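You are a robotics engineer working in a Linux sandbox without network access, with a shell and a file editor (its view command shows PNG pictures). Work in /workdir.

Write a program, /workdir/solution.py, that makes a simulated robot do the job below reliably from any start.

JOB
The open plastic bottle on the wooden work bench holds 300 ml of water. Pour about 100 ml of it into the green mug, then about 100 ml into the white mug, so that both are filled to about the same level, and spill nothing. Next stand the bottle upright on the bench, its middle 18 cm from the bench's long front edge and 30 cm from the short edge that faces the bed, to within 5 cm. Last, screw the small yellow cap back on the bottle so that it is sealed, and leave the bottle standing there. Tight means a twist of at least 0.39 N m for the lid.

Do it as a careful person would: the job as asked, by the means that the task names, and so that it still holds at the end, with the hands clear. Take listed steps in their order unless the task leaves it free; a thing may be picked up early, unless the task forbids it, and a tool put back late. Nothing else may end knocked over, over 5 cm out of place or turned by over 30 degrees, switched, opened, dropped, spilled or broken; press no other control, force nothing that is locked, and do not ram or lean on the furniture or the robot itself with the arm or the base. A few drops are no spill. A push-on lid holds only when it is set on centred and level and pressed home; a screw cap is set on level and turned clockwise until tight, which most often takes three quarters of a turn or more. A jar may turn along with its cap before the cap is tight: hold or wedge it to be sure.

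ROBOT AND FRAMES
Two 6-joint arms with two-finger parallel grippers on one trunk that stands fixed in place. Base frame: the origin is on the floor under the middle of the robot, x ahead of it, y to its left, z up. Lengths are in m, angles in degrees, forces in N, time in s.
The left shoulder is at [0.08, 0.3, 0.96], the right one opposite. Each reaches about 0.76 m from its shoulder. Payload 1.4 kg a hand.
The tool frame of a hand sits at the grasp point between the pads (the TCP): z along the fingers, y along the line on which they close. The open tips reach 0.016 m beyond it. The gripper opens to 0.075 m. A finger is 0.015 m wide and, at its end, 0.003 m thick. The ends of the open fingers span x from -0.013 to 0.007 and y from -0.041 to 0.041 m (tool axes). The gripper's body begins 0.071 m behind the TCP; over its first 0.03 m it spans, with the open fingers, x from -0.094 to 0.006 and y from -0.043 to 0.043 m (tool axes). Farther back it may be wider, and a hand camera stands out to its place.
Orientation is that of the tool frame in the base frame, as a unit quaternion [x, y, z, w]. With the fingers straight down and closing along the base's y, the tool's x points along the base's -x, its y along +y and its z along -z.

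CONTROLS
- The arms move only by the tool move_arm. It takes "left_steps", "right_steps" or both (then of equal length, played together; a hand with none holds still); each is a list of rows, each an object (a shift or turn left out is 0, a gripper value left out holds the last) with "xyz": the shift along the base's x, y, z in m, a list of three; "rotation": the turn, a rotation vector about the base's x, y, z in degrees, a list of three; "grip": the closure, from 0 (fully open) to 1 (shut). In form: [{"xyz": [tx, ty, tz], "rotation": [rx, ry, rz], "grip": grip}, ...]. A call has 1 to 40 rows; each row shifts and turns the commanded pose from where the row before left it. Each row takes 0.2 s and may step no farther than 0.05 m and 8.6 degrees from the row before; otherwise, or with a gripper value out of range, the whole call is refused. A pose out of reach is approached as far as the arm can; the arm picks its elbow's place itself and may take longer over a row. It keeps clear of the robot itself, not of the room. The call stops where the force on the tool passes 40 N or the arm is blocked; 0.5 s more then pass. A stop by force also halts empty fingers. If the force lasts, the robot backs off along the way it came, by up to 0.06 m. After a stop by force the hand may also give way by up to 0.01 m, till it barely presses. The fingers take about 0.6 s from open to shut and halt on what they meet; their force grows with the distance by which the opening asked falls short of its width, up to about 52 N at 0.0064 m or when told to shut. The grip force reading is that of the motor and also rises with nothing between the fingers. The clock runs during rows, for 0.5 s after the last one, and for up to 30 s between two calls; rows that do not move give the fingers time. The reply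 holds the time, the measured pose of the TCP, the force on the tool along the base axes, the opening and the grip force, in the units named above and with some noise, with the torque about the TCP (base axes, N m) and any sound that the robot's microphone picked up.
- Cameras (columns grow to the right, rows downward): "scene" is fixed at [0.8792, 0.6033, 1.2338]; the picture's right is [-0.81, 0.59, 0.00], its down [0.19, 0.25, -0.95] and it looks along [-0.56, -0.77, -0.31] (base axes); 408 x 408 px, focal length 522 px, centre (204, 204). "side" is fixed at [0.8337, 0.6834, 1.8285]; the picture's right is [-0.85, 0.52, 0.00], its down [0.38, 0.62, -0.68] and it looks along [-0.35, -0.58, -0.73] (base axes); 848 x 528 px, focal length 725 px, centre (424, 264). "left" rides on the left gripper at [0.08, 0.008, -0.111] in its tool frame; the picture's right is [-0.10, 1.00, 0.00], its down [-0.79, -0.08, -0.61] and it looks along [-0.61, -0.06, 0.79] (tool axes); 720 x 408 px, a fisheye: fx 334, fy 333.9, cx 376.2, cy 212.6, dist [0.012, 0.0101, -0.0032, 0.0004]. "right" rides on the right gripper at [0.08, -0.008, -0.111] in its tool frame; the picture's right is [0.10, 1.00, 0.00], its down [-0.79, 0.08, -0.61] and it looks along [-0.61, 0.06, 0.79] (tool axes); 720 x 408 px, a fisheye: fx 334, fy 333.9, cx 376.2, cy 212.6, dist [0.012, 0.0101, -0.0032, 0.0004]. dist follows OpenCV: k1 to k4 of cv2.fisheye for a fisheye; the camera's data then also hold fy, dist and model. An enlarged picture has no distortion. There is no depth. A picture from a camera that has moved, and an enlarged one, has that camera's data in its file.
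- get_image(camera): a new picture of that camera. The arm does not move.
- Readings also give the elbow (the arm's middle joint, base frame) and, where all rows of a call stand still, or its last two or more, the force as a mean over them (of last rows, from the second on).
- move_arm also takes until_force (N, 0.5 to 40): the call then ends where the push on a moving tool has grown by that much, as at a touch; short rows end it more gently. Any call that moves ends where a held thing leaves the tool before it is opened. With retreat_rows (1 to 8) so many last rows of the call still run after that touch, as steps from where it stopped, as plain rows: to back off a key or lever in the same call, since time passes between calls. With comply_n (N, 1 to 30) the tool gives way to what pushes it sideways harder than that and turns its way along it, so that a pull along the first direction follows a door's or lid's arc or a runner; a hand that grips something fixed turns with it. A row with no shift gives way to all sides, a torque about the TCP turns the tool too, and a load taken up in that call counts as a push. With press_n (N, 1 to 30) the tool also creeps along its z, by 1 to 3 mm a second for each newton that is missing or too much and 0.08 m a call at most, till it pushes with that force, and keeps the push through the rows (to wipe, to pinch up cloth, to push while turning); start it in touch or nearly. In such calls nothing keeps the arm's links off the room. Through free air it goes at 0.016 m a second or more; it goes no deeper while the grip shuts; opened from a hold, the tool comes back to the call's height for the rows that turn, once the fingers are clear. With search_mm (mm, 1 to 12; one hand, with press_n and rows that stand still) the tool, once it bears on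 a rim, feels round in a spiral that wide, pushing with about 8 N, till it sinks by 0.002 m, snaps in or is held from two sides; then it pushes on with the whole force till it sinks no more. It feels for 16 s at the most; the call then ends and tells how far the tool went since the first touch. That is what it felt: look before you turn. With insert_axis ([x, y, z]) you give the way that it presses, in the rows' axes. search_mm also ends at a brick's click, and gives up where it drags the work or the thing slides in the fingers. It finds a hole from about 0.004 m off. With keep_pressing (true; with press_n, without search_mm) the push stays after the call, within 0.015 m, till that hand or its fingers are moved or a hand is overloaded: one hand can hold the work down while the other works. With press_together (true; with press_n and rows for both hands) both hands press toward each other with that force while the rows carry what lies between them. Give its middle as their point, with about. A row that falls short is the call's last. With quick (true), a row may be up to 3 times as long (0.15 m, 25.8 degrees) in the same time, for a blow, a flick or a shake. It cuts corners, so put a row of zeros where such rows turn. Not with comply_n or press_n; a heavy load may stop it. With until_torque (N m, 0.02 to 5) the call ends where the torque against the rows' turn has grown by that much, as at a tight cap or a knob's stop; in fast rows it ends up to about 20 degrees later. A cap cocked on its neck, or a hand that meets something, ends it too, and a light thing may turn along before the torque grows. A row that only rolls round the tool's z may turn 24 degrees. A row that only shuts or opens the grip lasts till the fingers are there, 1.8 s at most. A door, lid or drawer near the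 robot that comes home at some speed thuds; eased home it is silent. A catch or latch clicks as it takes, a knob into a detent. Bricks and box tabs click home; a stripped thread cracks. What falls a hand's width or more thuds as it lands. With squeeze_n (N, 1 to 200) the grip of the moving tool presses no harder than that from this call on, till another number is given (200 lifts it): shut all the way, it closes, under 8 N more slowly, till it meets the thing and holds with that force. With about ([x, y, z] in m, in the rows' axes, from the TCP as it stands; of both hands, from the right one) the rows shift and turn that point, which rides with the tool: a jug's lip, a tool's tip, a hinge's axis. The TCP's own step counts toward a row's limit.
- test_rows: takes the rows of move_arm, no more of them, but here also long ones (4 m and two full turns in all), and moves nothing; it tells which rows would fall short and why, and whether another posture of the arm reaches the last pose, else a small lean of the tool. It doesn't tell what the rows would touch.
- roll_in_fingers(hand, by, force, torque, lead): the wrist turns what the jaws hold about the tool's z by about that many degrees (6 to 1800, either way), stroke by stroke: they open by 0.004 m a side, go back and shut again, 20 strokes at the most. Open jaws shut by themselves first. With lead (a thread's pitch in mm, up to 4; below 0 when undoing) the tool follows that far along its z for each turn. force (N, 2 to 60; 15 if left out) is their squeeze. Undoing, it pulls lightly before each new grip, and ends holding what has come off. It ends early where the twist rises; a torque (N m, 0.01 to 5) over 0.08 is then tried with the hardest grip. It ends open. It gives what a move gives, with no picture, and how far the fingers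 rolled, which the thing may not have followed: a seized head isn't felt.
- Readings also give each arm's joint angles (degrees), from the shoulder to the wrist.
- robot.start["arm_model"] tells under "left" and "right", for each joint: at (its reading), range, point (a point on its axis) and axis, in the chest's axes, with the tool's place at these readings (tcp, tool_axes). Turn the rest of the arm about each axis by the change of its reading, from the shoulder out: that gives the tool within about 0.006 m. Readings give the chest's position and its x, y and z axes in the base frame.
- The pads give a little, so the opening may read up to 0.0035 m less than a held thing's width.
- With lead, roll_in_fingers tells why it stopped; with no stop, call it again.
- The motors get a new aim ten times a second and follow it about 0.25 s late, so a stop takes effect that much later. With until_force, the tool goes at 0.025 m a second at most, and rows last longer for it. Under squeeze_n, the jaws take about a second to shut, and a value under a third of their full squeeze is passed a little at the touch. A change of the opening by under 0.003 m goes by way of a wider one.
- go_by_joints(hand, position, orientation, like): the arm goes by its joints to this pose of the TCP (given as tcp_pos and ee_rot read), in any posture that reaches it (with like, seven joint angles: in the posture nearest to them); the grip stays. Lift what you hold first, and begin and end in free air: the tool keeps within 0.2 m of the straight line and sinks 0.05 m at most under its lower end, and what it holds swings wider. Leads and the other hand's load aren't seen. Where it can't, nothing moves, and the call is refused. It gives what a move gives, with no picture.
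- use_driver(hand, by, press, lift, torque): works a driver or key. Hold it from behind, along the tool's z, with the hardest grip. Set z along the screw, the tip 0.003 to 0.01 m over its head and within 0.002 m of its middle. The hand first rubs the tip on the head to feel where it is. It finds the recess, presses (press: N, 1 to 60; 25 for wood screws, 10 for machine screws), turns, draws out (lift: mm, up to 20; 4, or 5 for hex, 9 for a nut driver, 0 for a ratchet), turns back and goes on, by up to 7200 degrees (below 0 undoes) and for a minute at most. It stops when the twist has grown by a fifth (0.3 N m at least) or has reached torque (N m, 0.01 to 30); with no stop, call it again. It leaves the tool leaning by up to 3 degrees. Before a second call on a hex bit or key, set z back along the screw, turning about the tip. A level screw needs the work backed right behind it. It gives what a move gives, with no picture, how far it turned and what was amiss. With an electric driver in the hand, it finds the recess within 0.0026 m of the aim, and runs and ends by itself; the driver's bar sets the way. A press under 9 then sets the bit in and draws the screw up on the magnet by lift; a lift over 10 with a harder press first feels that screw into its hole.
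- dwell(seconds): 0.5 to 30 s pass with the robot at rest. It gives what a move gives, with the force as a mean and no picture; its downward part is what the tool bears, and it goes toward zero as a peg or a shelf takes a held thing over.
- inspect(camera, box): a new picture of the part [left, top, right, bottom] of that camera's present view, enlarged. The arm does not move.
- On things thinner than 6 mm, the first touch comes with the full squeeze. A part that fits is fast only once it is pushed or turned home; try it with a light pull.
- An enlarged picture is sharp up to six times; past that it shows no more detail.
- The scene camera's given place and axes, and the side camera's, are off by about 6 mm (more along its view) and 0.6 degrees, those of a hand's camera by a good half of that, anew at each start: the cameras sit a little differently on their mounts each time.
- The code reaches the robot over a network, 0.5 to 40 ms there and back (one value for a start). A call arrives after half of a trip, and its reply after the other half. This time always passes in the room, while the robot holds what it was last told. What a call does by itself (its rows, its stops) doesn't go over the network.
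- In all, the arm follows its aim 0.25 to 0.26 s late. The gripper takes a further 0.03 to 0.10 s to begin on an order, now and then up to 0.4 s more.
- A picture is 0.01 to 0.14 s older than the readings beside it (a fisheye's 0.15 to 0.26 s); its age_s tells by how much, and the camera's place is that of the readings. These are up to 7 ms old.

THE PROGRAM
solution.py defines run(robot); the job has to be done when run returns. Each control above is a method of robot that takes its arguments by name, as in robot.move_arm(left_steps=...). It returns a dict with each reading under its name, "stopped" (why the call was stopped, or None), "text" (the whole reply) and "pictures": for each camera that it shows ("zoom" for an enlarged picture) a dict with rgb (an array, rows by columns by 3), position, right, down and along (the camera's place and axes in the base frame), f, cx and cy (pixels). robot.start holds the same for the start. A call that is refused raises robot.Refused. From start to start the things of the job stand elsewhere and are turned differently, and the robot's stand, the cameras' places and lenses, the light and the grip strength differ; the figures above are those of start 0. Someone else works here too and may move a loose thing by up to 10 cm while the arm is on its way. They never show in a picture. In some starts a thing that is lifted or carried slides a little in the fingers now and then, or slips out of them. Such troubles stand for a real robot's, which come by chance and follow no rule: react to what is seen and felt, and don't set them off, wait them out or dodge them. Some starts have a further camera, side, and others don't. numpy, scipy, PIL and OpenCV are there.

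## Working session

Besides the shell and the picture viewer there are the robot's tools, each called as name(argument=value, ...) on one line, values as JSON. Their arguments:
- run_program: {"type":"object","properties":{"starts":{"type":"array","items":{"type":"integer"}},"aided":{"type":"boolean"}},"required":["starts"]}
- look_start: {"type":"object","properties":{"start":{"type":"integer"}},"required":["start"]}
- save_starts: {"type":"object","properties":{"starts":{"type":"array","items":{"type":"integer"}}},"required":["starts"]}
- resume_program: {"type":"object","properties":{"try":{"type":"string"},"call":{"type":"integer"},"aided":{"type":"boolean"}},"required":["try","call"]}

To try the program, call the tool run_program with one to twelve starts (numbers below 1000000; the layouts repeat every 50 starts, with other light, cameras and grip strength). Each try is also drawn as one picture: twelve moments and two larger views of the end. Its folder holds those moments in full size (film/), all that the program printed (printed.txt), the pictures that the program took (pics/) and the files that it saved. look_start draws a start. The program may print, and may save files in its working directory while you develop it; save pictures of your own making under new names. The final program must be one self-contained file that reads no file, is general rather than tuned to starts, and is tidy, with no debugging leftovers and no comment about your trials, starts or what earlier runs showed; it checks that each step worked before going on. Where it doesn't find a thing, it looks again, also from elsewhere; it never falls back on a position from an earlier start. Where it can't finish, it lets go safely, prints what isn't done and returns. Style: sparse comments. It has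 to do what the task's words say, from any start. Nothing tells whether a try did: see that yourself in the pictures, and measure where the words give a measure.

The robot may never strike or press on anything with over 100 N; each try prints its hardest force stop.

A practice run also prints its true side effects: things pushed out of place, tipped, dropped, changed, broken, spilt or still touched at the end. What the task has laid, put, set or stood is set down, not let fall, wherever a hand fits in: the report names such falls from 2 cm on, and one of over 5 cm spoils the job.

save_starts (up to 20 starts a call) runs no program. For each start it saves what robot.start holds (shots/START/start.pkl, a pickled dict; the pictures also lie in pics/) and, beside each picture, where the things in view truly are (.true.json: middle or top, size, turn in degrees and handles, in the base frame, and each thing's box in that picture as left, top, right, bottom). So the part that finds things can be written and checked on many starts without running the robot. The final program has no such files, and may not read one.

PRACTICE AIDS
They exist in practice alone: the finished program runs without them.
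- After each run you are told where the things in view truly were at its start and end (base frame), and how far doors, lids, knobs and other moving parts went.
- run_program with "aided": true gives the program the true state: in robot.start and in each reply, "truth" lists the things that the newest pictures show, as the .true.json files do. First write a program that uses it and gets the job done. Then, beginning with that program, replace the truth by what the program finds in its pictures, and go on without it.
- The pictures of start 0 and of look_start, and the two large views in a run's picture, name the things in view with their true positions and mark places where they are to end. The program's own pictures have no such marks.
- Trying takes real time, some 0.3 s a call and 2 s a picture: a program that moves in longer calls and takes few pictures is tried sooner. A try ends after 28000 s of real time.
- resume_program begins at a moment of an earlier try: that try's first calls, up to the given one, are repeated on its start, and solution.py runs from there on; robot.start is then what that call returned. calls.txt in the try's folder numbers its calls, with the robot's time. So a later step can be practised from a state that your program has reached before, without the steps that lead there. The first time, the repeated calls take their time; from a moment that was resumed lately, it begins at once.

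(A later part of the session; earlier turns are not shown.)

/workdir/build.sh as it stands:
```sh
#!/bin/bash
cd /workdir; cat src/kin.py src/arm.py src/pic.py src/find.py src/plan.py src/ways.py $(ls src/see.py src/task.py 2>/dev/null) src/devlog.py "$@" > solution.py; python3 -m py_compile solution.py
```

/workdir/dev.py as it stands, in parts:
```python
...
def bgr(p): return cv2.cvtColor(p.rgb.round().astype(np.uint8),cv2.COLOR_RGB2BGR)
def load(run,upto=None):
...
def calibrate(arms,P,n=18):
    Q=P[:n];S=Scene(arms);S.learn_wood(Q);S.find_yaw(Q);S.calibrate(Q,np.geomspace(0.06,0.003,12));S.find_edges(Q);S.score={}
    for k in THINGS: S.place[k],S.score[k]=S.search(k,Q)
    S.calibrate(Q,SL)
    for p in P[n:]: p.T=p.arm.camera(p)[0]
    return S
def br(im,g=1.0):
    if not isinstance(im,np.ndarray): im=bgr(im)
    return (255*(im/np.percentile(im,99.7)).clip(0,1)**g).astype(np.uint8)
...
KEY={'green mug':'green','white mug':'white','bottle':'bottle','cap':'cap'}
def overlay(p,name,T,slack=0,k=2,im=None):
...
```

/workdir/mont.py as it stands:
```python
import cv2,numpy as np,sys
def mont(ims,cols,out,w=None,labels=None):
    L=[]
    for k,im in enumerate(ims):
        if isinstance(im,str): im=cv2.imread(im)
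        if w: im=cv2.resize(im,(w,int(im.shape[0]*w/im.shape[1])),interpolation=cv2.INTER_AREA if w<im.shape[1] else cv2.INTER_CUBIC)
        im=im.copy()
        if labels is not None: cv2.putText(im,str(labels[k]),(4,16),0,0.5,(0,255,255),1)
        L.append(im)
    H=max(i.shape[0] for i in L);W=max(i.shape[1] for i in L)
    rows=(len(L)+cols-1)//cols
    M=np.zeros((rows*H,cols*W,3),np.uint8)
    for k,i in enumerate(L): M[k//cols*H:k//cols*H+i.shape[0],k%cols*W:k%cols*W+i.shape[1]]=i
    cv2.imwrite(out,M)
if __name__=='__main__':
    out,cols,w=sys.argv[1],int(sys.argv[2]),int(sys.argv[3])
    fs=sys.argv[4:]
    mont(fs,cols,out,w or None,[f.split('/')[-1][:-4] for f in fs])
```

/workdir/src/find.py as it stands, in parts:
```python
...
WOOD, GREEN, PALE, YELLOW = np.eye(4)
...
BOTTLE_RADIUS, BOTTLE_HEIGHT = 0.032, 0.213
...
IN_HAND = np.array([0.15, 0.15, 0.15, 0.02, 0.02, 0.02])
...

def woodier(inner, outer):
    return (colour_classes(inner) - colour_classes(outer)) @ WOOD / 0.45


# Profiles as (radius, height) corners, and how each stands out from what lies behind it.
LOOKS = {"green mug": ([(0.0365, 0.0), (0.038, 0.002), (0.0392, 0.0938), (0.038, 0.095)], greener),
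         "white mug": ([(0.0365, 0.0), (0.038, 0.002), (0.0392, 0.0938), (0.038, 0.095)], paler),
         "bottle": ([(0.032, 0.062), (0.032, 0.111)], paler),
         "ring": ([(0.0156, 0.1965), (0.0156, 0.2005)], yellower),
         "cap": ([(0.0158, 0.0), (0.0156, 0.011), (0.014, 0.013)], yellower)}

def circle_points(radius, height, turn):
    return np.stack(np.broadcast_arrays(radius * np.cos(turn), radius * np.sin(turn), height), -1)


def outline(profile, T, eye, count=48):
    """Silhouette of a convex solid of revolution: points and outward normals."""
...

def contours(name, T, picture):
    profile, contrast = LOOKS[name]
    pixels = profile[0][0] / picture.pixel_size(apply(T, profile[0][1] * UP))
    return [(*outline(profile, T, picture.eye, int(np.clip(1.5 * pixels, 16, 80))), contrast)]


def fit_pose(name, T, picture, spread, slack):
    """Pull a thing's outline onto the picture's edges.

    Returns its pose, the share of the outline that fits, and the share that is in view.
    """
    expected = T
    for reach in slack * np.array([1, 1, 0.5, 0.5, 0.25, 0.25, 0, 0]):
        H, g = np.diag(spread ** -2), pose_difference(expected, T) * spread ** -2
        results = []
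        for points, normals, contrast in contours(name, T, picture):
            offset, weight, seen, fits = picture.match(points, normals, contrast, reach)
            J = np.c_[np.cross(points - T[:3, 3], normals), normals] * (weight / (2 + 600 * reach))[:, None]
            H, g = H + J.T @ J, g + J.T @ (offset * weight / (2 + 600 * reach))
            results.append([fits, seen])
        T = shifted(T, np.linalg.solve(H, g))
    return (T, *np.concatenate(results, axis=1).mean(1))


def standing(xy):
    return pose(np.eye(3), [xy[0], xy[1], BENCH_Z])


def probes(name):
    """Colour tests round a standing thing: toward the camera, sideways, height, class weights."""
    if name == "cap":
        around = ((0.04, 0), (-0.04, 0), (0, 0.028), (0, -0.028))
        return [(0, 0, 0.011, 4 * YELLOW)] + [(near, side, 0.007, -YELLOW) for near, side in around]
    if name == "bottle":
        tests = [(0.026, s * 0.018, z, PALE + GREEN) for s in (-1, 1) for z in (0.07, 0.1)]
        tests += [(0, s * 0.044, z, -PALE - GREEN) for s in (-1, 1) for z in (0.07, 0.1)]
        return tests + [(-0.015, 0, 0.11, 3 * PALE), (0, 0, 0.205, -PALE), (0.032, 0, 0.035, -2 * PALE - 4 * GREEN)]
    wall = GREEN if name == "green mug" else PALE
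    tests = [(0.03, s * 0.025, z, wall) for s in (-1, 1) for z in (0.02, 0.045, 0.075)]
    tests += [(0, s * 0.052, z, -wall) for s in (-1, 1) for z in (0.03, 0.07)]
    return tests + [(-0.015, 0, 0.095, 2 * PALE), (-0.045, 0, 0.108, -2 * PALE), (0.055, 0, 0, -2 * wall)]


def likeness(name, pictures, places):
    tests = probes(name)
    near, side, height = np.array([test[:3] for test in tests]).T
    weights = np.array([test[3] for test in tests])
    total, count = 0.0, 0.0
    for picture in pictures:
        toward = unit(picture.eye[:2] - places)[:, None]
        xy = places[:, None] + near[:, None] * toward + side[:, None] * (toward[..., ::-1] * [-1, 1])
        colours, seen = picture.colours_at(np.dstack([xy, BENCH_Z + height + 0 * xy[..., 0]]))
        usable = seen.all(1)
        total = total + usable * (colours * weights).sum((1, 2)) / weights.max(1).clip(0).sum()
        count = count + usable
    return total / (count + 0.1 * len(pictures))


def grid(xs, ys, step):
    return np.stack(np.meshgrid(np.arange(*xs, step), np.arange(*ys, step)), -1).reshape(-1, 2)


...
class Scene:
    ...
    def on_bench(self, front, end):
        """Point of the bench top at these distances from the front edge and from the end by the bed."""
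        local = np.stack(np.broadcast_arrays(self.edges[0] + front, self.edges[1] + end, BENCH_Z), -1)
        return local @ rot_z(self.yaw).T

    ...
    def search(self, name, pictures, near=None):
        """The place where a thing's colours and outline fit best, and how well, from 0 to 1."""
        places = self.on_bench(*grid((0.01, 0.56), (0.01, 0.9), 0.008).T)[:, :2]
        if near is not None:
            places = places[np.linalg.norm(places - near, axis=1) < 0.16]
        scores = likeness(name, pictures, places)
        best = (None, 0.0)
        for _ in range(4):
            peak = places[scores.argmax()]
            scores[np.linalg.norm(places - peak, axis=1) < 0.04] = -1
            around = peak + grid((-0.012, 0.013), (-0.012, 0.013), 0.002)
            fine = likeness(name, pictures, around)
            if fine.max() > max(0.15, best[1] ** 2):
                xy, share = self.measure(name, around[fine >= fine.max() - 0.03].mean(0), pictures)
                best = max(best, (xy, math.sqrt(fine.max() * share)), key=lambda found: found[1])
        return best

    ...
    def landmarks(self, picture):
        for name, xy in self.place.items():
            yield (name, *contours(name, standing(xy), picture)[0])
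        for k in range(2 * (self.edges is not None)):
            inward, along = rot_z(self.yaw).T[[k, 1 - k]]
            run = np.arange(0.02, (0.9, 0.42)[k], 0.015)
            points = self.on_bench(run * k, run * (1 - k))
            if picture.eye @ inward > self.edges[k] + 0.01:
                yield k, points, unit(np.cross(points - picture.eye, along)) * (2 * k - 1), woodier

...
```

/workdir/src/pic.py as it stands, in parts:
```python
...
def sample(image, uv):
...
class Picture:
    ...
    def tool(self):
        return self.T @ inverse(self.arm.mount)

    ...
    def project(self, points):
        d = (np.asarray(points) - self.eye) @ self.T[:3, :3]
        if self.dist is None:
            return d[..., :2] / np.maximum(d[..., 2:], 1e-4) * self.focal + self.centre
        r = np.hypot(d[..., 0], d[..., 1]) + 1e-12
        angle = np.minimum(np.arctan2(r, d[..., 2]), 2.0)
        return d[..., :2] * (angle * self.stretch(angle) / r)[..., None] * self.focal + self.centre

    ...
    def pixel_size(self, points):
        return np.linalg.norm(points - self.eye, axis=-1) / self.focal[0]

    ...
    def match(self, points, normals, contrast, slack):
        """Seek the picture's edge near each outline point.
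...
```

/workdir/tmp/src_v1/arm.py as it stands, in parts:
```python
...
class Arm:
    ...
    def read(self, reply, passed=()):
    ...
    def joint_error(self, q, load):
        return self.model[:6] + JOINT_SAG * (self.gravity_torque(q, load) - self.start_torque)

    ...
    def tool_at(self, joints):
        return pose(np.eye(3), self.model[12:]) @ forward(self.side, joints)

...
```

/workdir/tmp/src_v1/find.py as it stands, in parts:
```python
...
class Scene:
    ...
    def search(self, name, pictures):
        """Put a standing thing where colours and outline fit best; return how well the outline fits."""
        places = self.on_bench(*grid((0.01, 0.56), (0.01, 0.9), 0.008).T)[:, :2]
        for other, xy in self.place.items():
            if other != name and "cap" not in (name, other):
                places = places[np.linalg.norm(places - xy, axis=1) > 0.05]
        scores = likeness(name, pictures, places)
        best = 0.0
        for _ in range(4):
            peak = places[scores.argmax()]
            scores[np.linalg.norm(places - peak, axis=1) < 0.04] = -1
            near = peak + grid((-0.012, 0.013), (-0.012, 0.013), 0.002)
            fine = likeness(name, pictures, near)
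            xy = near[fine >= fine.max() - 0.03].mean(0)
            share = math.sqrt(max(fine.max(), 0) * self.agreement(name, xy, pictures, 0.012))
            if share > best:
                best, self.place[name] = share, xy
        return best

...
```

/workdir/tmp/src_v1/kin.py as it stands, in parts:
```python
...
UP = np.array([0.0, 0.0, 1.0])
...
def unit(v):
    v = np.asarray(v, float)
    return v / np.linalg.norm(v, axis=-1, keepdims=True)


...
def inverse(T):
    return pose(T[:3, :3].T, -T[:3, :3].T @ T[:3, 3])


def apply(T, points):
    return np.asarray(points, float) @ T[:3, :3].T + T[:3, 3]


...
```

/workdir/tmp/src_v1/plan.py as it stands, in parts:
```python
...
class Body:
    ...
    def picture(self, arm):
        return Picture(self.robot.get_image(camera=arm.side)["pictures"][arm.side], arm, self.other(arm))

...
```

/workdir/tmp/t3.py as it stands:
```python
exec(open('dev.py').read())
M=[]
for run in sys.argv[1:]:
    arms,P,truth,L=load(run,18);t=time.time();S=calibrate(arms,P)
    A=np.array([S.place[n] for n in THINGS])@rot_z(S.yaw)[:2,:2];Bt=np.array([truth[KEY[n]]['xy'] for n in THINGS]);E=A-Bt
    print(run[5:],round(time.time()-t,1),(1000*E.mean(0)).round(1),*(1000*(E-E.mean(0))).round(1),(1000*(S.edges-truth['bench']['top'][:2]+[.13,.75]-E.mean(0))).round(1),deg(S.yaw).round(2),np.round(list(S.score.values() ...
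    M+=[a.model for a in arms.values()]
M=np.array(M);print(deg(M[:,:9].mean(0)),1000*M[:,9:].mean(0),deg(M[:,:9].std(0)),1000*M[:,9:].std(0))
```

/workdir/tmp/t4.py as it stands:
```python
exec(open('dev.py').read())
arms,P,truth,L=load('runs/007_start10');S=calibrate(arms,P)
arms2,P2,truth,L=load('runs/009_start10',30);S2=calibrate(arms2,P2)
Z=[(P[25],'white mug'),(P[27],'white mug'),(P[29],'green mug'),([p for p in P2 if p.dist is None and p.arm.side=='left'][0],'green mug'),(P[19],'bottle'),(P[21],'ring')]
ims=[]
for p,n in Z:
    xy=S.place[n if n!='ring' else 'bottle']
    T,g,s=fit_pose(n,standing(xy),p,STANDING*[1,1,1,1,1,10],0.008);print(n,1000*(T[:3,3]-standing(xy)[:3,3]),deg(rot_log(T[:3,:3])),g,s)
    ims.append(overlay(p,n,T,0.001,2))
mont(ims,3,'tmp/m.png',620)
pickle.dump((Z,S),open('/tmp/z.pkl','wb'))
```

```bash
cd /workdir && python3 - <<'EOF'
s=open('src/find.py').read()
s=s.replace("[(0.0365, 0.0), (0.038, 0.002), (0.0392, 0.0938), (0.038, 0.095)]","MUG_PROFILE").replace('LOOKS = {"green','MUG_PROFILE = [(0.0368, 0.002), (0.0378, 0.003), (0.0396, 0.093), (0.039, 0.0944), (0.0376, 0.095)]\nLOOKS = {"green')
s=s.replace("[(0.0158, 0.0), (0.0156, 0.011), (0.014, 0.013)]","[(0.0158, 0.0), (0.0156, 0.0108), (0.0142, 0.0125)]")
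open('src/find.py','w').write(s)
EOF
cat >> tmp/t3.py <<'EOF'
EOF
python3 - <<'EOF'
s=open('/workdir/tmp/t3.py').read()
s=s.replace("M=[]","M=[];R={}").replace("    M+=[","""    for p in P:
        for key,X,N,c in S.landmarks(p):
            o,w,_,_=p.match(X,N,c,0);px=p.pixel_size(X)
            if key in S.place:
                l=X-standing(S.place[key])[:3,3];z=np.array(LOOKS[key][0])[:,1];f=(l[:,2]-z.min())/np.ptp(z);nr=(N[:,:2]*unit(l[:,:2])).sum(1)
                R.setdefault(key,[]).append(np.c_[nr*(1-f),N[:,2]*(1-f),nr*f,N[:,2]*f,px*1000,o]*w[:,None])
    M+=[""")
s+="for k,v in R.items(): A=np.vstack(v);print(k,1000*np.linalg.lstsq(A[:,:-1],A[:,-1],rcond=None)[0],1000*np.linalg.lstsq(A[:,:-2],A[:,-1],rcond=None)[0])\n"
open('/workdir/tmp/t3.py','w').write(s)
EOF
python3 tmp/t3.py runs/006* runs/007* runs/010* runs/011*; python3 tmp/t4.py
```

```text
006_start2 2.6 [-1.4 -0.8] [1.2 0.8] [-0.2 -0.6] [ 0.7 -0.3] [-1.8  0.2] [1.6 1.3] 0.03 [0.76 0.77 0.65 0.56] [6, -1]
006_start21 2.7 [-2.   0.9] [ 2.  -0.2] [0.4 1.7] [ 0.8 -0.8] [-3.2 -0.7] [2.  2.2] -0.1 [0.78 0.83 0.7  0.76] [2, -3]
006_start23 2.6 [-1.7  3.5] [ 0.7 -0.4] [0.4 1.3] [ 0.5 -0.2] [-1.6 -0.7] [2.3 1.5] -0.44 [0.76 0.82 0.72 0.67] [-2, -1]
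006_start30 2.6 [ 0.2 -0.5] [-0.7  0.7] [ 0.9 -1. ] [0.6 0.1] [-0.8  0.2] [2.9 1.3] -0.12 [0.71 0.69 0.66 0.58] [6, 0]
006_start37 2.8 [-0.6 -2.1] [ 0.4 -1.7] [1.  1.3] [0.6 0.6] [-2.1 -0.2] [2.1 1.9] 0.23 [0.67 0.74 0.63 0.73] [2, -2]
006_start48 2.8 [-18.9 -84.5] [19.  85.7] [18.8 88.2] [ -54.8 -259.1] [17.  85.2] [20.  87.8] -0.24 [0.67 0.8  0.34 0.75] [-1, -6]
007_start10 2.7 [0.9 1.3] [0.4 2.1] [1.5 0.2] [ 1.  -0.2] [-2.9 -2.1] [ 1.3 -1.4] -0.25 [0.8  0.81 0.62 0.63] [7, 5]
010_start6 2.5 [ 0.6 -1.9] [ 0.9 -0.3] [0.2 1.2] [ 0.1 -0.2] [-1.2 -0.7] [1.2 1.8] 0.22 [0.74 0.73 0.67 0.71] [2, 2]
011_start34 2.6 [ 0.7 -3.7] [-0.4  0.4] [0.7 0.2] [-0.4 -0.4] [ 0.1 -0.2] [1.9 1.7] 0.55 [0.78 0.75 0.71 0.68] [4, -1]
[ 0.016  0.038  0.075  0.178 -0.115 -0.038 -0.042  0.026  0.004] [ 0.154  0.154 -1.407  1.188  0.275  1.096] [0.341 0.307 0.266 2.429 1.77  2.417 0.168 0.272 0.215] [1.916 1.919 4.137 9.813 4.117 3.46 ]
green mug [-0.12  -1.064  0.134  0.485 -0.214] [-0.459 -0.919 -0.122  0.318]
white mug [-0.221 -0.051  0.016  0.15   0.159] [ 0.015 -0.163  0.204  0.267]
bottle [ 0.239 -0.042  0.256  0.    -0.09 ] [ 0.097  0.012  0.126 -0.073]
cap [ 0.27  -0.469  0.166  0.137 -0.293] [-0.267 -0.135 -0.386 -0.215]
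white mug [-2.466  0.334  2.262] [-0.059 -0.01   0.   ] 0.9 1.0
white mug [-2.513  0.812  2.   ] [-0.055 -0.002 -0.   ] 0.8375 0.9125
green mug [-0.817  0.217  3.036] [ 0.021 -0.017  0.   ] 0.9125 1.0
green mug [-3.391  0.171  2.895] [-0.011  0.022 -0.   ] 0.8625 1.0
bottle [-1.418  0.162  2.188] [-0.012  0.016 -0.   ] 0.7884615384615384 1.0
ring [-0.371  0.32   1.698] [ 0.03   0.011 -0.   ] 0.95 1.0
```

```bash
cd /workdir && cat > tmp/t10.py <<'EOF'
exec(open('dev.py').read())
ims=[]
for run in sys.argv[1:]:
    arms,P,truth,L=load(run,18);S=calibrate(arms,P)
    places = S.on_bench(*grid((0.01, 0.56), (0.01, 0.9), 0.008).T)[:, :2];o=run[5:]
    for n in THINGS:
        sc=likeness(n,P,places);d=np.linalg.norm(places-truth[KEY[n]]['xy'],axis=1);k=np.where(d>0.05,sc,-1).argmax()
        o+=f' | {n[0]} {sc[d<0.012].max():.2f} {sc[k]:.2f}{places[k].round(2)}'
    print(o)
    if '48' in run:
        for p in P:
            uv=p.project(np.r_[truth['bottle']['xy'],0.86]);k=0.22/p.pixel_size(np.r_[truth['bottle']['xy'],0.86])/200
            ims.append(br(sample(bgr(p),uv+k*np.dstack(np.meshgrid(np.arange(-100,100),np.arange(-100,100))))))
mont(ims,9,'tmp/m.png')
EOF
python3 tmp/t10.py runs/006* runs/007* runs/010* runs/011*
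```

```text
006_start2 | g 0.74 0.24[0.46 0.22] | w 0.71 0.54[0.49 0.07] | b 0.53 0.34[0.42 0.  ] | c 0.56 0.07[0.78 0.11]
006_start21 | g 0.71 0.20[ 0.49 -0.25] | w 0.78 0.59[0.51 0.06] | b 0.55 0.54[0.49 0.26] | c 0.78 0.06[0.71 0.44]
006_start23 | g 0.66 0.21[0.48 0.25] | w 0.79 0.64[ 0.54 -0.13] | b 0.61 0.47[ 0.46 -0.32] | c 0.66 0.07[ 0.7  -0.27]
006_start30 | g 0.65 0.23[0.53 0.04] | w 0.54 0.54[ 0.54 -0.16] | b 0.47 0.34[ 0.39 -0.16] | c 0.72 0.06[ 0.67 -0.02]
006_start37 | g 0.53 0.18[ 0.34 -0.23] | w 0.62 0.60[0.47 0.05] | b 0.52 0.50[ 0.34 -0.17] | c 0.76 0.08[ 0.51 -0.33]
006_start48 | g 0.55 0.20[ 0.41 -0.19] | w 0.77 0.52[0.48 0.18] | b 0.31 0.41[0.44 0.28] | c 0.62 0.07[0.65 0.06]
007_start10 | g 0.69 0.28[0.51 0.27] | w 0.71 0.55[0.57 0.07] | b 0.51 0.61[ 0.52 -0.25] | c 0.67 0.08[0.89 0.01]
010_start6 | g 0.66 0.33[0.59 0.31] | w 0.66 0.65[ 0.57 -0.09] | b 0.54 0.38[ 0.52 -0.25] | c 0.71 0.06[ 0.65 -0.29]
011_start34 | g 0.69 0.20[ 0.52 -0.08] | w 0.69 0.49[ 0.51 -0.07] | b 0.56 0.41[ 0.36 -0.16] | c 0.68 0.07[0.68 0.15]
```

View /workdir/tmp/m.png

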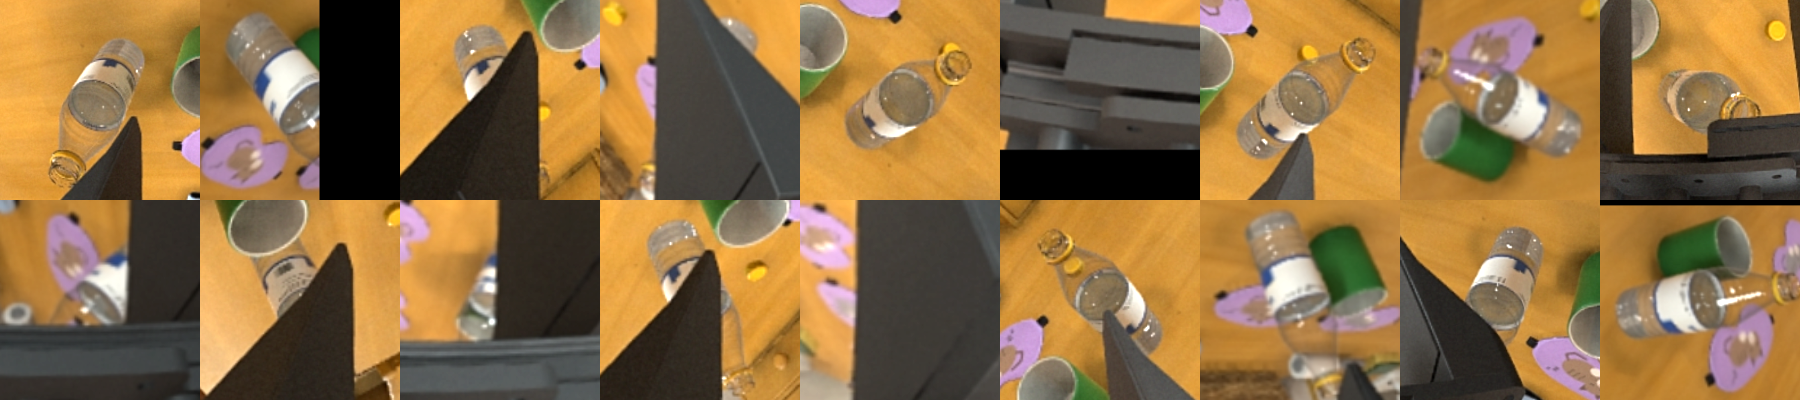

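```bash
cd /workdir && python3 - <<'EOF'
s=open('src/find.py').read()
s=s.replace('''def woodier(''','''def lighter(inner, outer):
    return (inner - outer) @ [4.0, 0.0, 4.0]


def unlike(inner, outer):
    return np.linalg.norm(inner - outer, axis=-1) / 0.15


def woodier(''')
a=s.index("def contours(");b=s.index("def fit_pose")
s=s[:a]+'''def label_contours(T, eye):
    """The label seen from close by: its blue lower edge, the blue line along its top, and its two sides."""
    local = apply(inverse(T), eye)
    facing, half = math.atan2(local[1], local[0]), math.acos(min(BOTTLE_RADIUS / math.hypot(*local[:2]), 0.9))
    parts = []
    for height, sense, contrast in ((0.062, -1, paler), (0.109, 1, lighter)):
        arc = apply(T, circle_points(BOTTLE_RADIUS, height, facing + np.linspace(-0.85, 0.85, 30) * half))
        parts.append((arc, sense * unit(np.cross(np.gradient(arc, axis=0), arc - eye)), contrast))
    sides = circle_points(BOTTLE_RADIUS, np.linspace(0.064, 0.108, 12)[:, None], facing + np.array([-half, half]))
    sides = sides.reshape(-1, 3)
    return parts + [(apply(T, sides), unit(sides * [1, 1, 0]) @ T[:3, :3].T, unlike)]


def contours(name, T, picture):
    """Edges that a thing should show, each as points, outward normals and a contrast."""
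    if name == "bottle":
        return contours("label", T, picture) + contours("ring", T, picture)
    if name == "label" and picture.dist is None:
        return label_contours(T, picture.eye)
    profile, contrast = LOOKS[name]
    pixels = profile[0][0] / picture.pixel_size(apply(T, profile[0][1] * UP))
    return [(*outline(profile, T, picture.eye, int(np.clip(1.5 * pixels, 16, 80))), contrast)]


'''+s[b:]
s=s.replace('"bottle": ([(0.032, 0.062)','"label": ([(0.032, 0.062)')
s=s.replace('''            yield (name, *contours(name, standing(xy), picture)[0])
''','''            for part in contours(name, standing(xy), picture):
                yield (name, *part)
''')
s=s.replace('''        scores = likeness(name, pictures, places)
        best = (None, 0.0)
        for _ in range(4):''','''        for other, xy in self.place.items():
            if other != name and "cap" not in (name, other):
                places = places[np.linalg.norm(places - xy, axis=1) > 0.06]
        scores = likeness(name, pictures, places)
        best = (None, 0.0)
        for _ in range(6):''')
s=s.replace("(0.0368, 0.002), (0.0378, 0.003)","(0.0368, 0.0015), (0.0378, 0.0025)")
open('src/find.py','w').write(s)
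EOF
cat > tmp/t11.py <<'EOF'
exec(open('dev.py').read())
ims=[]
for run,side in (('runs/008_start10','left'),('runs/009_start10','right')):
    arms,P,truth,L=load(run);S=calibrate(arms,P);hold=None
    for p in P:
        if p.dist is None and p.arm.side==side:
            T0=standing(S.place['bottle']) if hold is None else p.tool@hold
            T,g,s=fit_pose('label',T0,p,IN_HAND,0.005)
            if hold is None: hold=inverse(p.tool)@T0
            h=inverse(p.tool)@T;print(deg(np.cross(hold[:3,2],h[:3,2])),1000*(apply(h,0.09*UP)-apply(hold,0.09*UP)),1000*(apply(h,0.213*UP)-apply(hold,0.213*UP)),round(g,2),round(s,2),deg(math.acos(T[2,2])).round(2))
            ims.append(overlay(p,'label',T,0.001))
mont(ims,5,'tmp/m.png',380)
EOF
python3 tmp/t11.py;  sed -i 's/z=np.array(LOOKS\[key\]\[0\])\[:,1\]/key={"bottle":"ring" if c is yellower else "label"}.get(key,key);z=np.array(LOOKS[key][0])[:,1]/' tmp/t3.py; python3 tmp/t3.py runs/006* runs/007* runs/010* runs/011*
```

```text
[ 0.09   0.254 -0.312] [-1.655  1.915 -0.506] [-1.801  2.612  0.02 ] 0.63 0.75 0.41
[-0.067  1.942  0.243] [ 0.432 -0.983 -1.57 ] [-0.648 -1.523  2.457] 0.35 0.63 1.75
[-0.059  1.174  0.212] [-0.134 -1.218 -1.327] [-0.802 -1.691  1.102] 0.35 0.63 1.1
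[-0.364 -1.491  1.292] [-4.997 -0.398  2.647] [-4.041 -3.28  -0.409] 0.39 0.8 2.01
[-0.131 -0.459  0.465] [-4.591  0.65   2.954] [-4.311 -0.387  2.009] 0.39 0.67 0.64
[-0.059  0.823  0.2  ] [-5.649  1.107  6.504] [-6.119  0.66   8.207] 0.36 0.67 0.33
[-0.093  0.223  0.325] [-4.513  1.064  3.762] [-4.64   0.339  4.225] 0.4 0.65 59.67
[-0.087  0.781  0.299] [-1.941  0.562 -0.031] [-2.385 -0.106  1.585] 0.38 0.65 80.19
[ 0.058  0.73  -0.211] [-2.827  1.483  1.537] [-3.246  1.954  3.048] 0.37 0.65 90.79
006_start2 4.1 [-1.1 -0.7] [1.2 1. ] [-0.3 -1. ] [ 0.7 -0.3] [-1.5  0.3] [1.  0.6] 0.04 [0.78 0.77 0.57 0.56] [7, -1]
006_start21 3.9 [-1.7  0.9] [2.1 0.2] [0.3 1.5] [ 0.7 -0.8] [-3.2 -0.8] [1.8 1.9] -0.1 [0.79 0.83 0.61 0.76] [3, -3]
006_start23 3.6 [-1.4  3.2] [ 0.8 -0. ] [0.2 1. ] [ 0.6 -0.3] [-1.7 -0.7] [2.  1.1] -0.41 [0.76 0.82 0.64 0.67] [-1, -1]
006_start30 3.7 [ 0.5 -0.8] [-0.7  0.9] [ 0.8 -1.2] [0.7 0.1] [-0.9  0.2] [2.7 1. ] -0.11 [0.71 0.69 0.58 0.58] [7, 1]
006_start37 4.6 [-0.6 -2. ] [ 0.3 -1.5] [1.1 1.1] [0.4 0.3] [-1.8  0. ] [2.1 1.6] 0.23 [0.67 0.74 0.55 0.73] [2, -2]
006_start48 4.7 [-6.7  4.4] [ 7. -3.] [ 6.7 -1. ] [-18.2   8.1] [ 4.6 -4. ] [ 7.7 -1.4] -0.24 [0.67 0.8  0.31 0.75] [-1, -6]
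007_start10 4.6 [1.1 1.3] [0.4 2.2] [1.5 0.1] [ 1.  -0.1] [-2.9 -2.2] [ 1.2 -1.6] -0.25 [0.79 0.8  0.54 0.63] [7, 5]
010_start6 3.8 [ 0.9 -1.8] [1. 0.] [0.3 1. ] [-0.  -0.3] [-1.2 -0.6] [1.  1.4] 0.21 [0.74 0.73 0.6  0.71] [2, 3]
011_start34 3.6 [ 0.8 -3.6] [-0.6  0.8] [ 0.7 -0.1] [-0.3 -0.5] [ 0.2 -0.1] [1.9 1.3] 0.55 [0.78 0.75 0.63 0.68] [4, 0]
[ 0.018  0.097  0.031  0.16  -0.12  -0.041 -0.021  0.019  0.004] [ 0.167  0.183 -1.462  0.955  0.282  1.516] [0.34  0.31  0.258 2.431 1.765 2.419 0.176 0.267 0.213] [1.919 1.914 4.1   9.86  3.982 3.57 ]
green mug [-0.098 -0.916  0.144  0.491 -0.21 ] [-0.431 -0.766 -0.108  0.325]
white mug [-0.21   0.061  0.052  0.119  0.152] [ 0.015 -0.047  0.233  0.232]
label [ 0.275 -0.031  0.289  0.019 -0.099] [ 0.119  0.032  0.143 -0.063]
ring [-0.333  0.162 -0.294 -0.487  0.298] [-0.075 -0.151  0.138 -0.299]
cap [ 0.27  -0.485  0.233  0.061 -0.301] [-0.282 -0.144 -0.335 -0.299]
```

View /workdir/tmp/m.png

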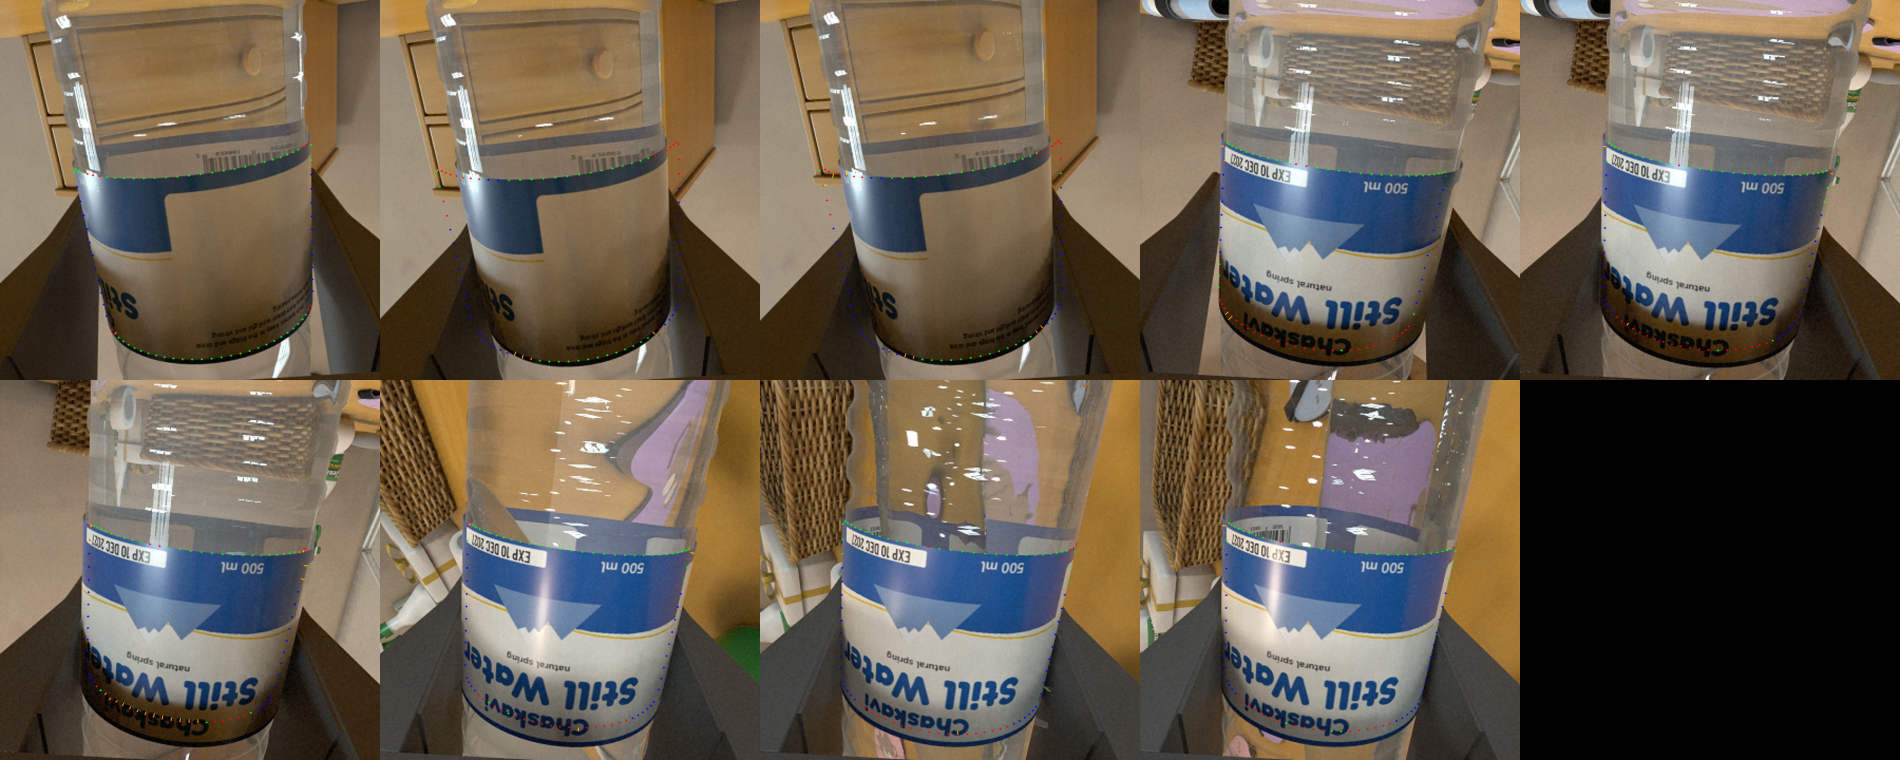

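```bash
cd /workdir && cat > tmp/t11.py <<'EOF'
exec(open('dev.py').read())
ims=[]
arms,P,truth,L=load('runs/009_start10');S=calibrate(arms,P)
own=[p for p in P if p.dist is None and p.arm.side=='right'];hold=inverse(own[0].tool)@standing(S.place['bottle']);a=arms['right']
Z=[p for p in P if p.dist is None and p.arm.side=='left']
for p in Z[2::2]:
    tool=a.tool_at(p.other_q+a.joint_error(p.other_q,(0.3,np.zeros(3))));T0=tool@hold
    M,g0,s0=fit_pose('green mug',standing(S.place['green mug']),p,STANDING*[1,1,1,1,1,5],0.006)
    T,g,s=fit_pose('ring',T0,p,np.array([.003,.003,.003,.01,.01,.01]),0.006)
    print(1000*(apply(T,0.198*UP)-apply(T0,0.198*UP)),round(g,2),round(s,2),1000*(M[:3,3]-standing(S.place['green mug'])[:3,3]),round(g0,2),round(s0,2))
    im=overlay(p,'ring',T,0.001,3);c=(p.project(apply(T,0.198*UP))*3).astype(int);ims.append(np.pad(im,((200,200),(200,200),(0,0)))[c[1]+10:c[1]+390,c[0]+10:c[0]+390])
mont(ims[::3],5,'tmp/m.png')
EOF
python3 tmp/t11.py
```

```text
[ 8.774 -2.027 -8.262] 0.71 0.79 [-1.712 -0.091  2.809] 0.66 0.92
[ 7.109 -1.282 -5.547] 0.61 0.77 [-1.77  -0.132  3.267] 0.65 0.91
[ 6.705 -1.245 -5.807] 0.72 0.86 [-1.631 -0.241  2.767] 0.61 0.92
[ 5.944 -0.69  -4.571] 0.67 0.8 [-1.72  -0.108  3.438] 0.68 0.96
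[ 5.03  -0.382 -4.076] 0.7 0.86 [-1.813 -0.35   3.311] 0.7 1.0
[ 4.573  0.19  -2.753] 0.62 0.79 [-1.732 -0.164  3.964] 0.68 1.0
[ 4.32   0.132 -2.588] 0.51 0.76 [-1.557 -0.25   3.718] 0.7 1.0
[ 3.935  0.555 -0.874] 0.53 0.82 [-1.678 -0.241  3.986] 0.64 1.0
[ 2.656  0.817 -0.525] 0.46 0.81 [-1.796 -0.26   4.044] 0.74 1.0
[ 2.641  0.872 -0.077] 0.45 0.8 [-1.829 -0.269  3.764] 0.69 1.0
[ 3.99   0.253 -2.104] 0.37 0.75 [-1.844 -0.363  3.897] 0.76 1.0
[-0.684  1.126  2.665] 0.29 0.78 [-1.902 -0.274  3.993] 0.76 1.0
[ 4.875  0.237 -3.14 ] 0.5 0.89 [-1.937 -0.335  3.704] 0.74 1.0
```

View /workdir/tmp/m.png

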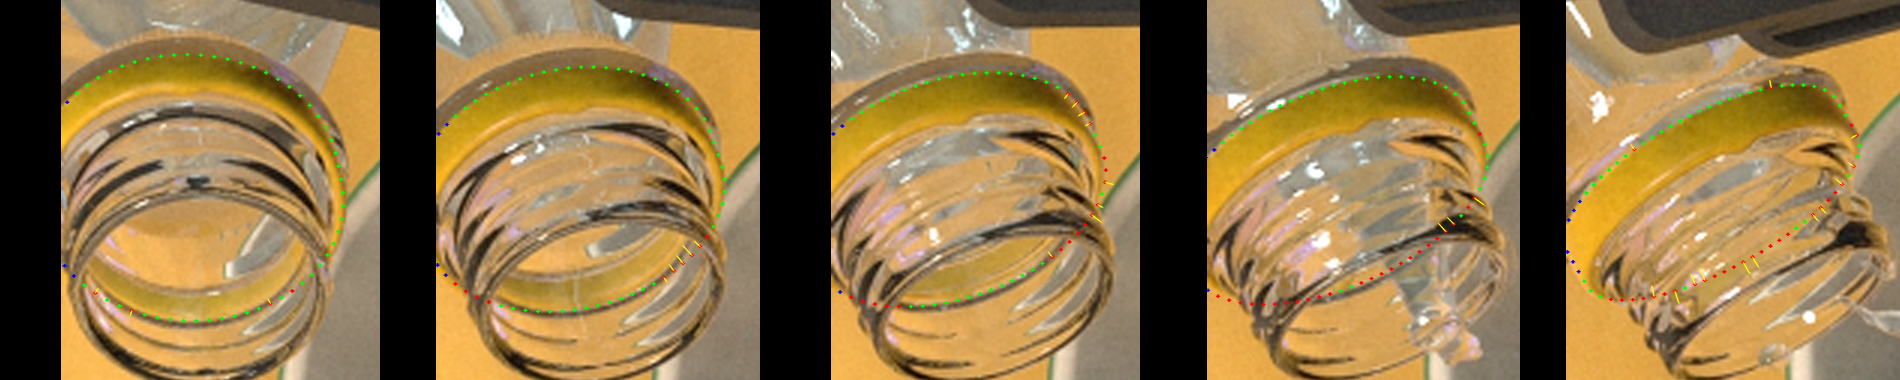

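```bash
cd /workdir && python3 - <<'EOF'
s=open('src/find.py').read()
s=s.replace('''        usable = seen.all(1)
        total = total + usable * (colours * weights).sum((1, 2)) / weights.max(1).clip(0).sum()
        count = count + usable
    return total / (count + 0.1 * len(pictures))
''','''        total = total + seen * (colours * weights).sum(2)
        count = count + seen
    return (total / (count + 0.1 * len(pictures))).sum(1) / weights.max(1).clip(0).sum()
''')
s=s.replace('''        tests = [(0.026, s * 0.018, z, PALE + GREEN) for s in (-1, 1) for z in (0.07, 0.1)]
        tests += [(0, s * 0.044, z, -PALE - GREEN) for s in (-1, 1) for z in (0.07, 0.1)]
        return tests + [(-0.015, 0, 0.11, 3 * PALE), (0, 0, 0.205, -PALE), (0.032, 0, 0.035, -2 * PALE - 4 * GREEN)]
''','''        tests = [(0.018, s * 0.025, z, PALE) for s in (-1, 1) for z in (0.07, 0.1)]
        tests += [(0, s * 0.04, z, -0.5 * PALE) for s in (-1, 1) for z in (0.07, 0.1)]
        return tests + [(-0.02, 0, 0.108, PALE), (0.03, 0, 0.07, PALE), (0, 0, 0.185, -PALE), (0.032, 0, 0.045, -PALE)]
''')
a=s.index("def label_contours(");b=s.index("def contours(")
s=s[:a]+'''def band_contours(profile, T, eye, contrasts):
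    """The near side of a band round the bottle: its lower edge, its upper edge and its two ends."""
    (radius, low), (_, high) = profile
    local = apply(inverse(T), eye)
    facing, half = math.atan2(local[1], local[0]), math.acos(min(radius / math.hypot(*local[:2]), 0.9))
    parts = []
    for height, sense in ((low, -1), (high, 1)):
        arc = apply(T, circle_points(radius, height, facing + np.linspace(-0.85, 0.85, 24) * half))
        parts.append((arc, sense * unit(np.cross(np.gradient(arc, axis=0), arc - eye))))
    ends = circle_points(radius, np.linspace(low, high, 12)[2:-2, None], facing + np.array([-half, half])).reshape(-1, 3)
    parts.append((apply(T, ends), unit(ends * [1, 1, 0]) @ T[:3, :3].T))
    return [(*part, contrast) for part, contrast in zip(parts, contrasts)]


'''+s[b:]
s=s.replace('''    if name == "label" and picture.dist is None:
        return label_contours(T, picture.eye)
    profile, contrast = LOOKS[name]
''','''    profile, contrast = LOOKS[name]
    if name in ("label", "ring") and picture.dist is None:
        return band_contours(profile, T, picture.eye, [bluer, bluer, unlike] if name == "label" else [yellower] * 3)
''').replace('''def lighter(inner, outer):
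    return (inner - outer) @ [4.0, 0.0, 4.0]
''','''def bluer(inner, outer):
    return (inner - outer) @ [-4.0, 4.0, -1.0]
''')
open('src/find.py','w').write(s)
EOF
python3 tmp/t11.py | cut -c1-40; python3 tmp/t10.py runs/006* runs/007* runs/010* runs/011*;  python3 tmp/t3.py runs/006* runs/007* runs/010* runs/011* | head -9; python3 tmp/t4.py | tail -2
```

```text
[2.756 0.94  1.239] 0.48 0.69 [-1.696 -0
[0.299 1.851 4.867] 0.38 0.66 [-1.818 -0
[1.275 1.416 2.638] 0.44 0.72 [-1.609 -0
[-0.331  2.123  4.895] 0.47 0.67 [-1.703
[0.301 1.807 2.991] 0.47 0.73 [-1.804 -0
[-0.476  2.352  4.723] 0.5 0.67 [-1.706 
[-0.299  2.213  4.485] 0.47 0.64 [-1.534
[0.374 2.049 4.003] 0.58 0.69 [-1.656 -0
[-0.712  2.312  4.562] 0.58 0.67 [-1.767
[-0.601  2.169  4.562] 0.55 0.66 [-1.832
[0.046 1.876 3.702] 0.48 0.61 [-1.822 -0
[-0.89   2.246  5.252] 0.45 0.61 [-1.872
[ 5.595  0.199 -4.7  ] 0.62 0.89 [-1.93 
006_start2 | g 0.81 0.22[0.46 0.22] | w 0.78 0.61[0.49 0.07] | b 0.68 0.48[ 0.44 -0.06] | c 0.53 0.08[0.78 0.11]
006_start21 | g 0.79 0.23[0.5  0.22] | w 0.83 0.62[0.51 0.06] | b 0.73 0.54[ 0.47 -0.24] | c 0.81 0.06[ 0.63 -0.29]
006_start23 | g 0.75 0.22[ 0.47 -0.3 ] | w 0.81 0.66[ 0.54 -0.13] | b 0.76 0.51[ 0.46 -0.33] | c 0.68 0.07[ 0.7  -0.28]
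006_start30 | g 0.69 0.23[0.58 0.12] | w 0.72 0.58[ 0.54 -0.16] | b 0.69 0.46[ 0.41 -0.21] | c 0.76 0.05[ 0.67 -0.02]
006_start37 | g 0.70 0.21[ 0.37 -0.23] | w 0.77 0.64[0.47 0.05] | b 0.71 0.51[ 0.36 -0.23] | c 0.80 0.07[ 0.51 -0.33]
006_start48 | g 0.57 0.21[ 0.42 -0.19] | w 0.83 0.60[0.48 0.17] | b 0.69 0.54[ 0.4  -0.18] | c 0.73 0.06[0.63 0.03]
007_start10 | g 0.77 0.21[0.5  0.28] | w 0.76 0.62[0.57 0.07] | b 0.68 0.52[ 0.56 -0.25] | c 0.69 0.09[0.89 0.01]
010_start6 | g 0.73 0.28[0.59 0.31] | w 0.73 0.68[ 0.57 -0.09] | b 0.72 0.48[ 0.54 -0.25] | c 0.73 0.06[ 0.5  -0.29]
011_start34 | g 0.78 0.21[ 0.34 -0.16] | w 0.75 0.58[ 0.5  -0.08] | b 0.73 0.51[ 0.36 -0.17] | c 0.75 0.06[0.68 0.15]
006_start2 3.9 [-1.2 -0.6] [1.1 0.8] [-0.2 -0.7] [ 0.7 -0.3] [-1.7  0.2] [1.4 0.9] 0.03 [0.81 0.81 0.6  0.54] [6, -2]
006_start21 3.5 [-1.8  0.9] [2.1 0.2] [0.3 1.5] [ 0.7 -0.8] [-3.2 -0.8] [1.8 1.9] -0.1 [0.82 0.87 0.71 0.78] [3, -3]
006_start23 3.3 [-1.4  3.2] [ 0.8 -0.1] [0.2 1. ] [ 0.6 -0.3] [-1.7 -0.7] [2.  1.1] -0.41 [0.8  0.84 0.73 0.67] [-1, -1]
006_start30 3.7 [ 0.6 -0.8] [-0.7  0.9] [ 0.8 -1.2] [0.7 0.1] [-0.8  0.3] [2.6 0.9] -0.11 [0.72 0.79 0.66 0.6 ] [7, 1]
006_start37 4.0 [-0.6 -1.9] [ 0.2 -1.5] [1.1 1.1] [0.4 0.4] [-1.8  0. ] [2.1 1.6] 0.22 [0.76 0.83 0.63 0.75] [3, -2]
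006_start48 3.7 [-0.2  1.6] [0.8 0.1] [0.6 1.8] [-0.  -0.9] [-1.3 -1. ] [1.4 1.4] -0.27 [0.67 0.84 0.68 0.79] [2, -5]
007_start10 3.6 [1.1 1.4] [0.4 2.2] [1.5 0. ] [ 1.  -0.1] [-2.9 -2.2] [ 1.2 -1.7] -0.26 [0.83 0.83 0.61 0.65] [7, 5]
010_start6 3.7 [ 1.  -1.8] [1. 0.] [0.2 1. ] [-0.  -0.3] [-1.2 -0.7] [0.9 1.4] 0.21 [0.77 0.79 0.71 0.72] [2, 3]
011_start34 3.6 [ 1.  -3.6] [-0.7  0.8] [ 0.6 -0.1] [-0.4 -0.5] [ 0.6 -0.2] [1.7 1.3] 0.54 [0.86 0.82 0.7  0.72] [4, 0]
bottle [-1.257  0.335  2.199] [0.015 0.02  0.   ] 0.8125 1.0
ring [-0.63   0.164  1.727] [ 0.03   0.016 -0.   ] 0.96875 1.0
```

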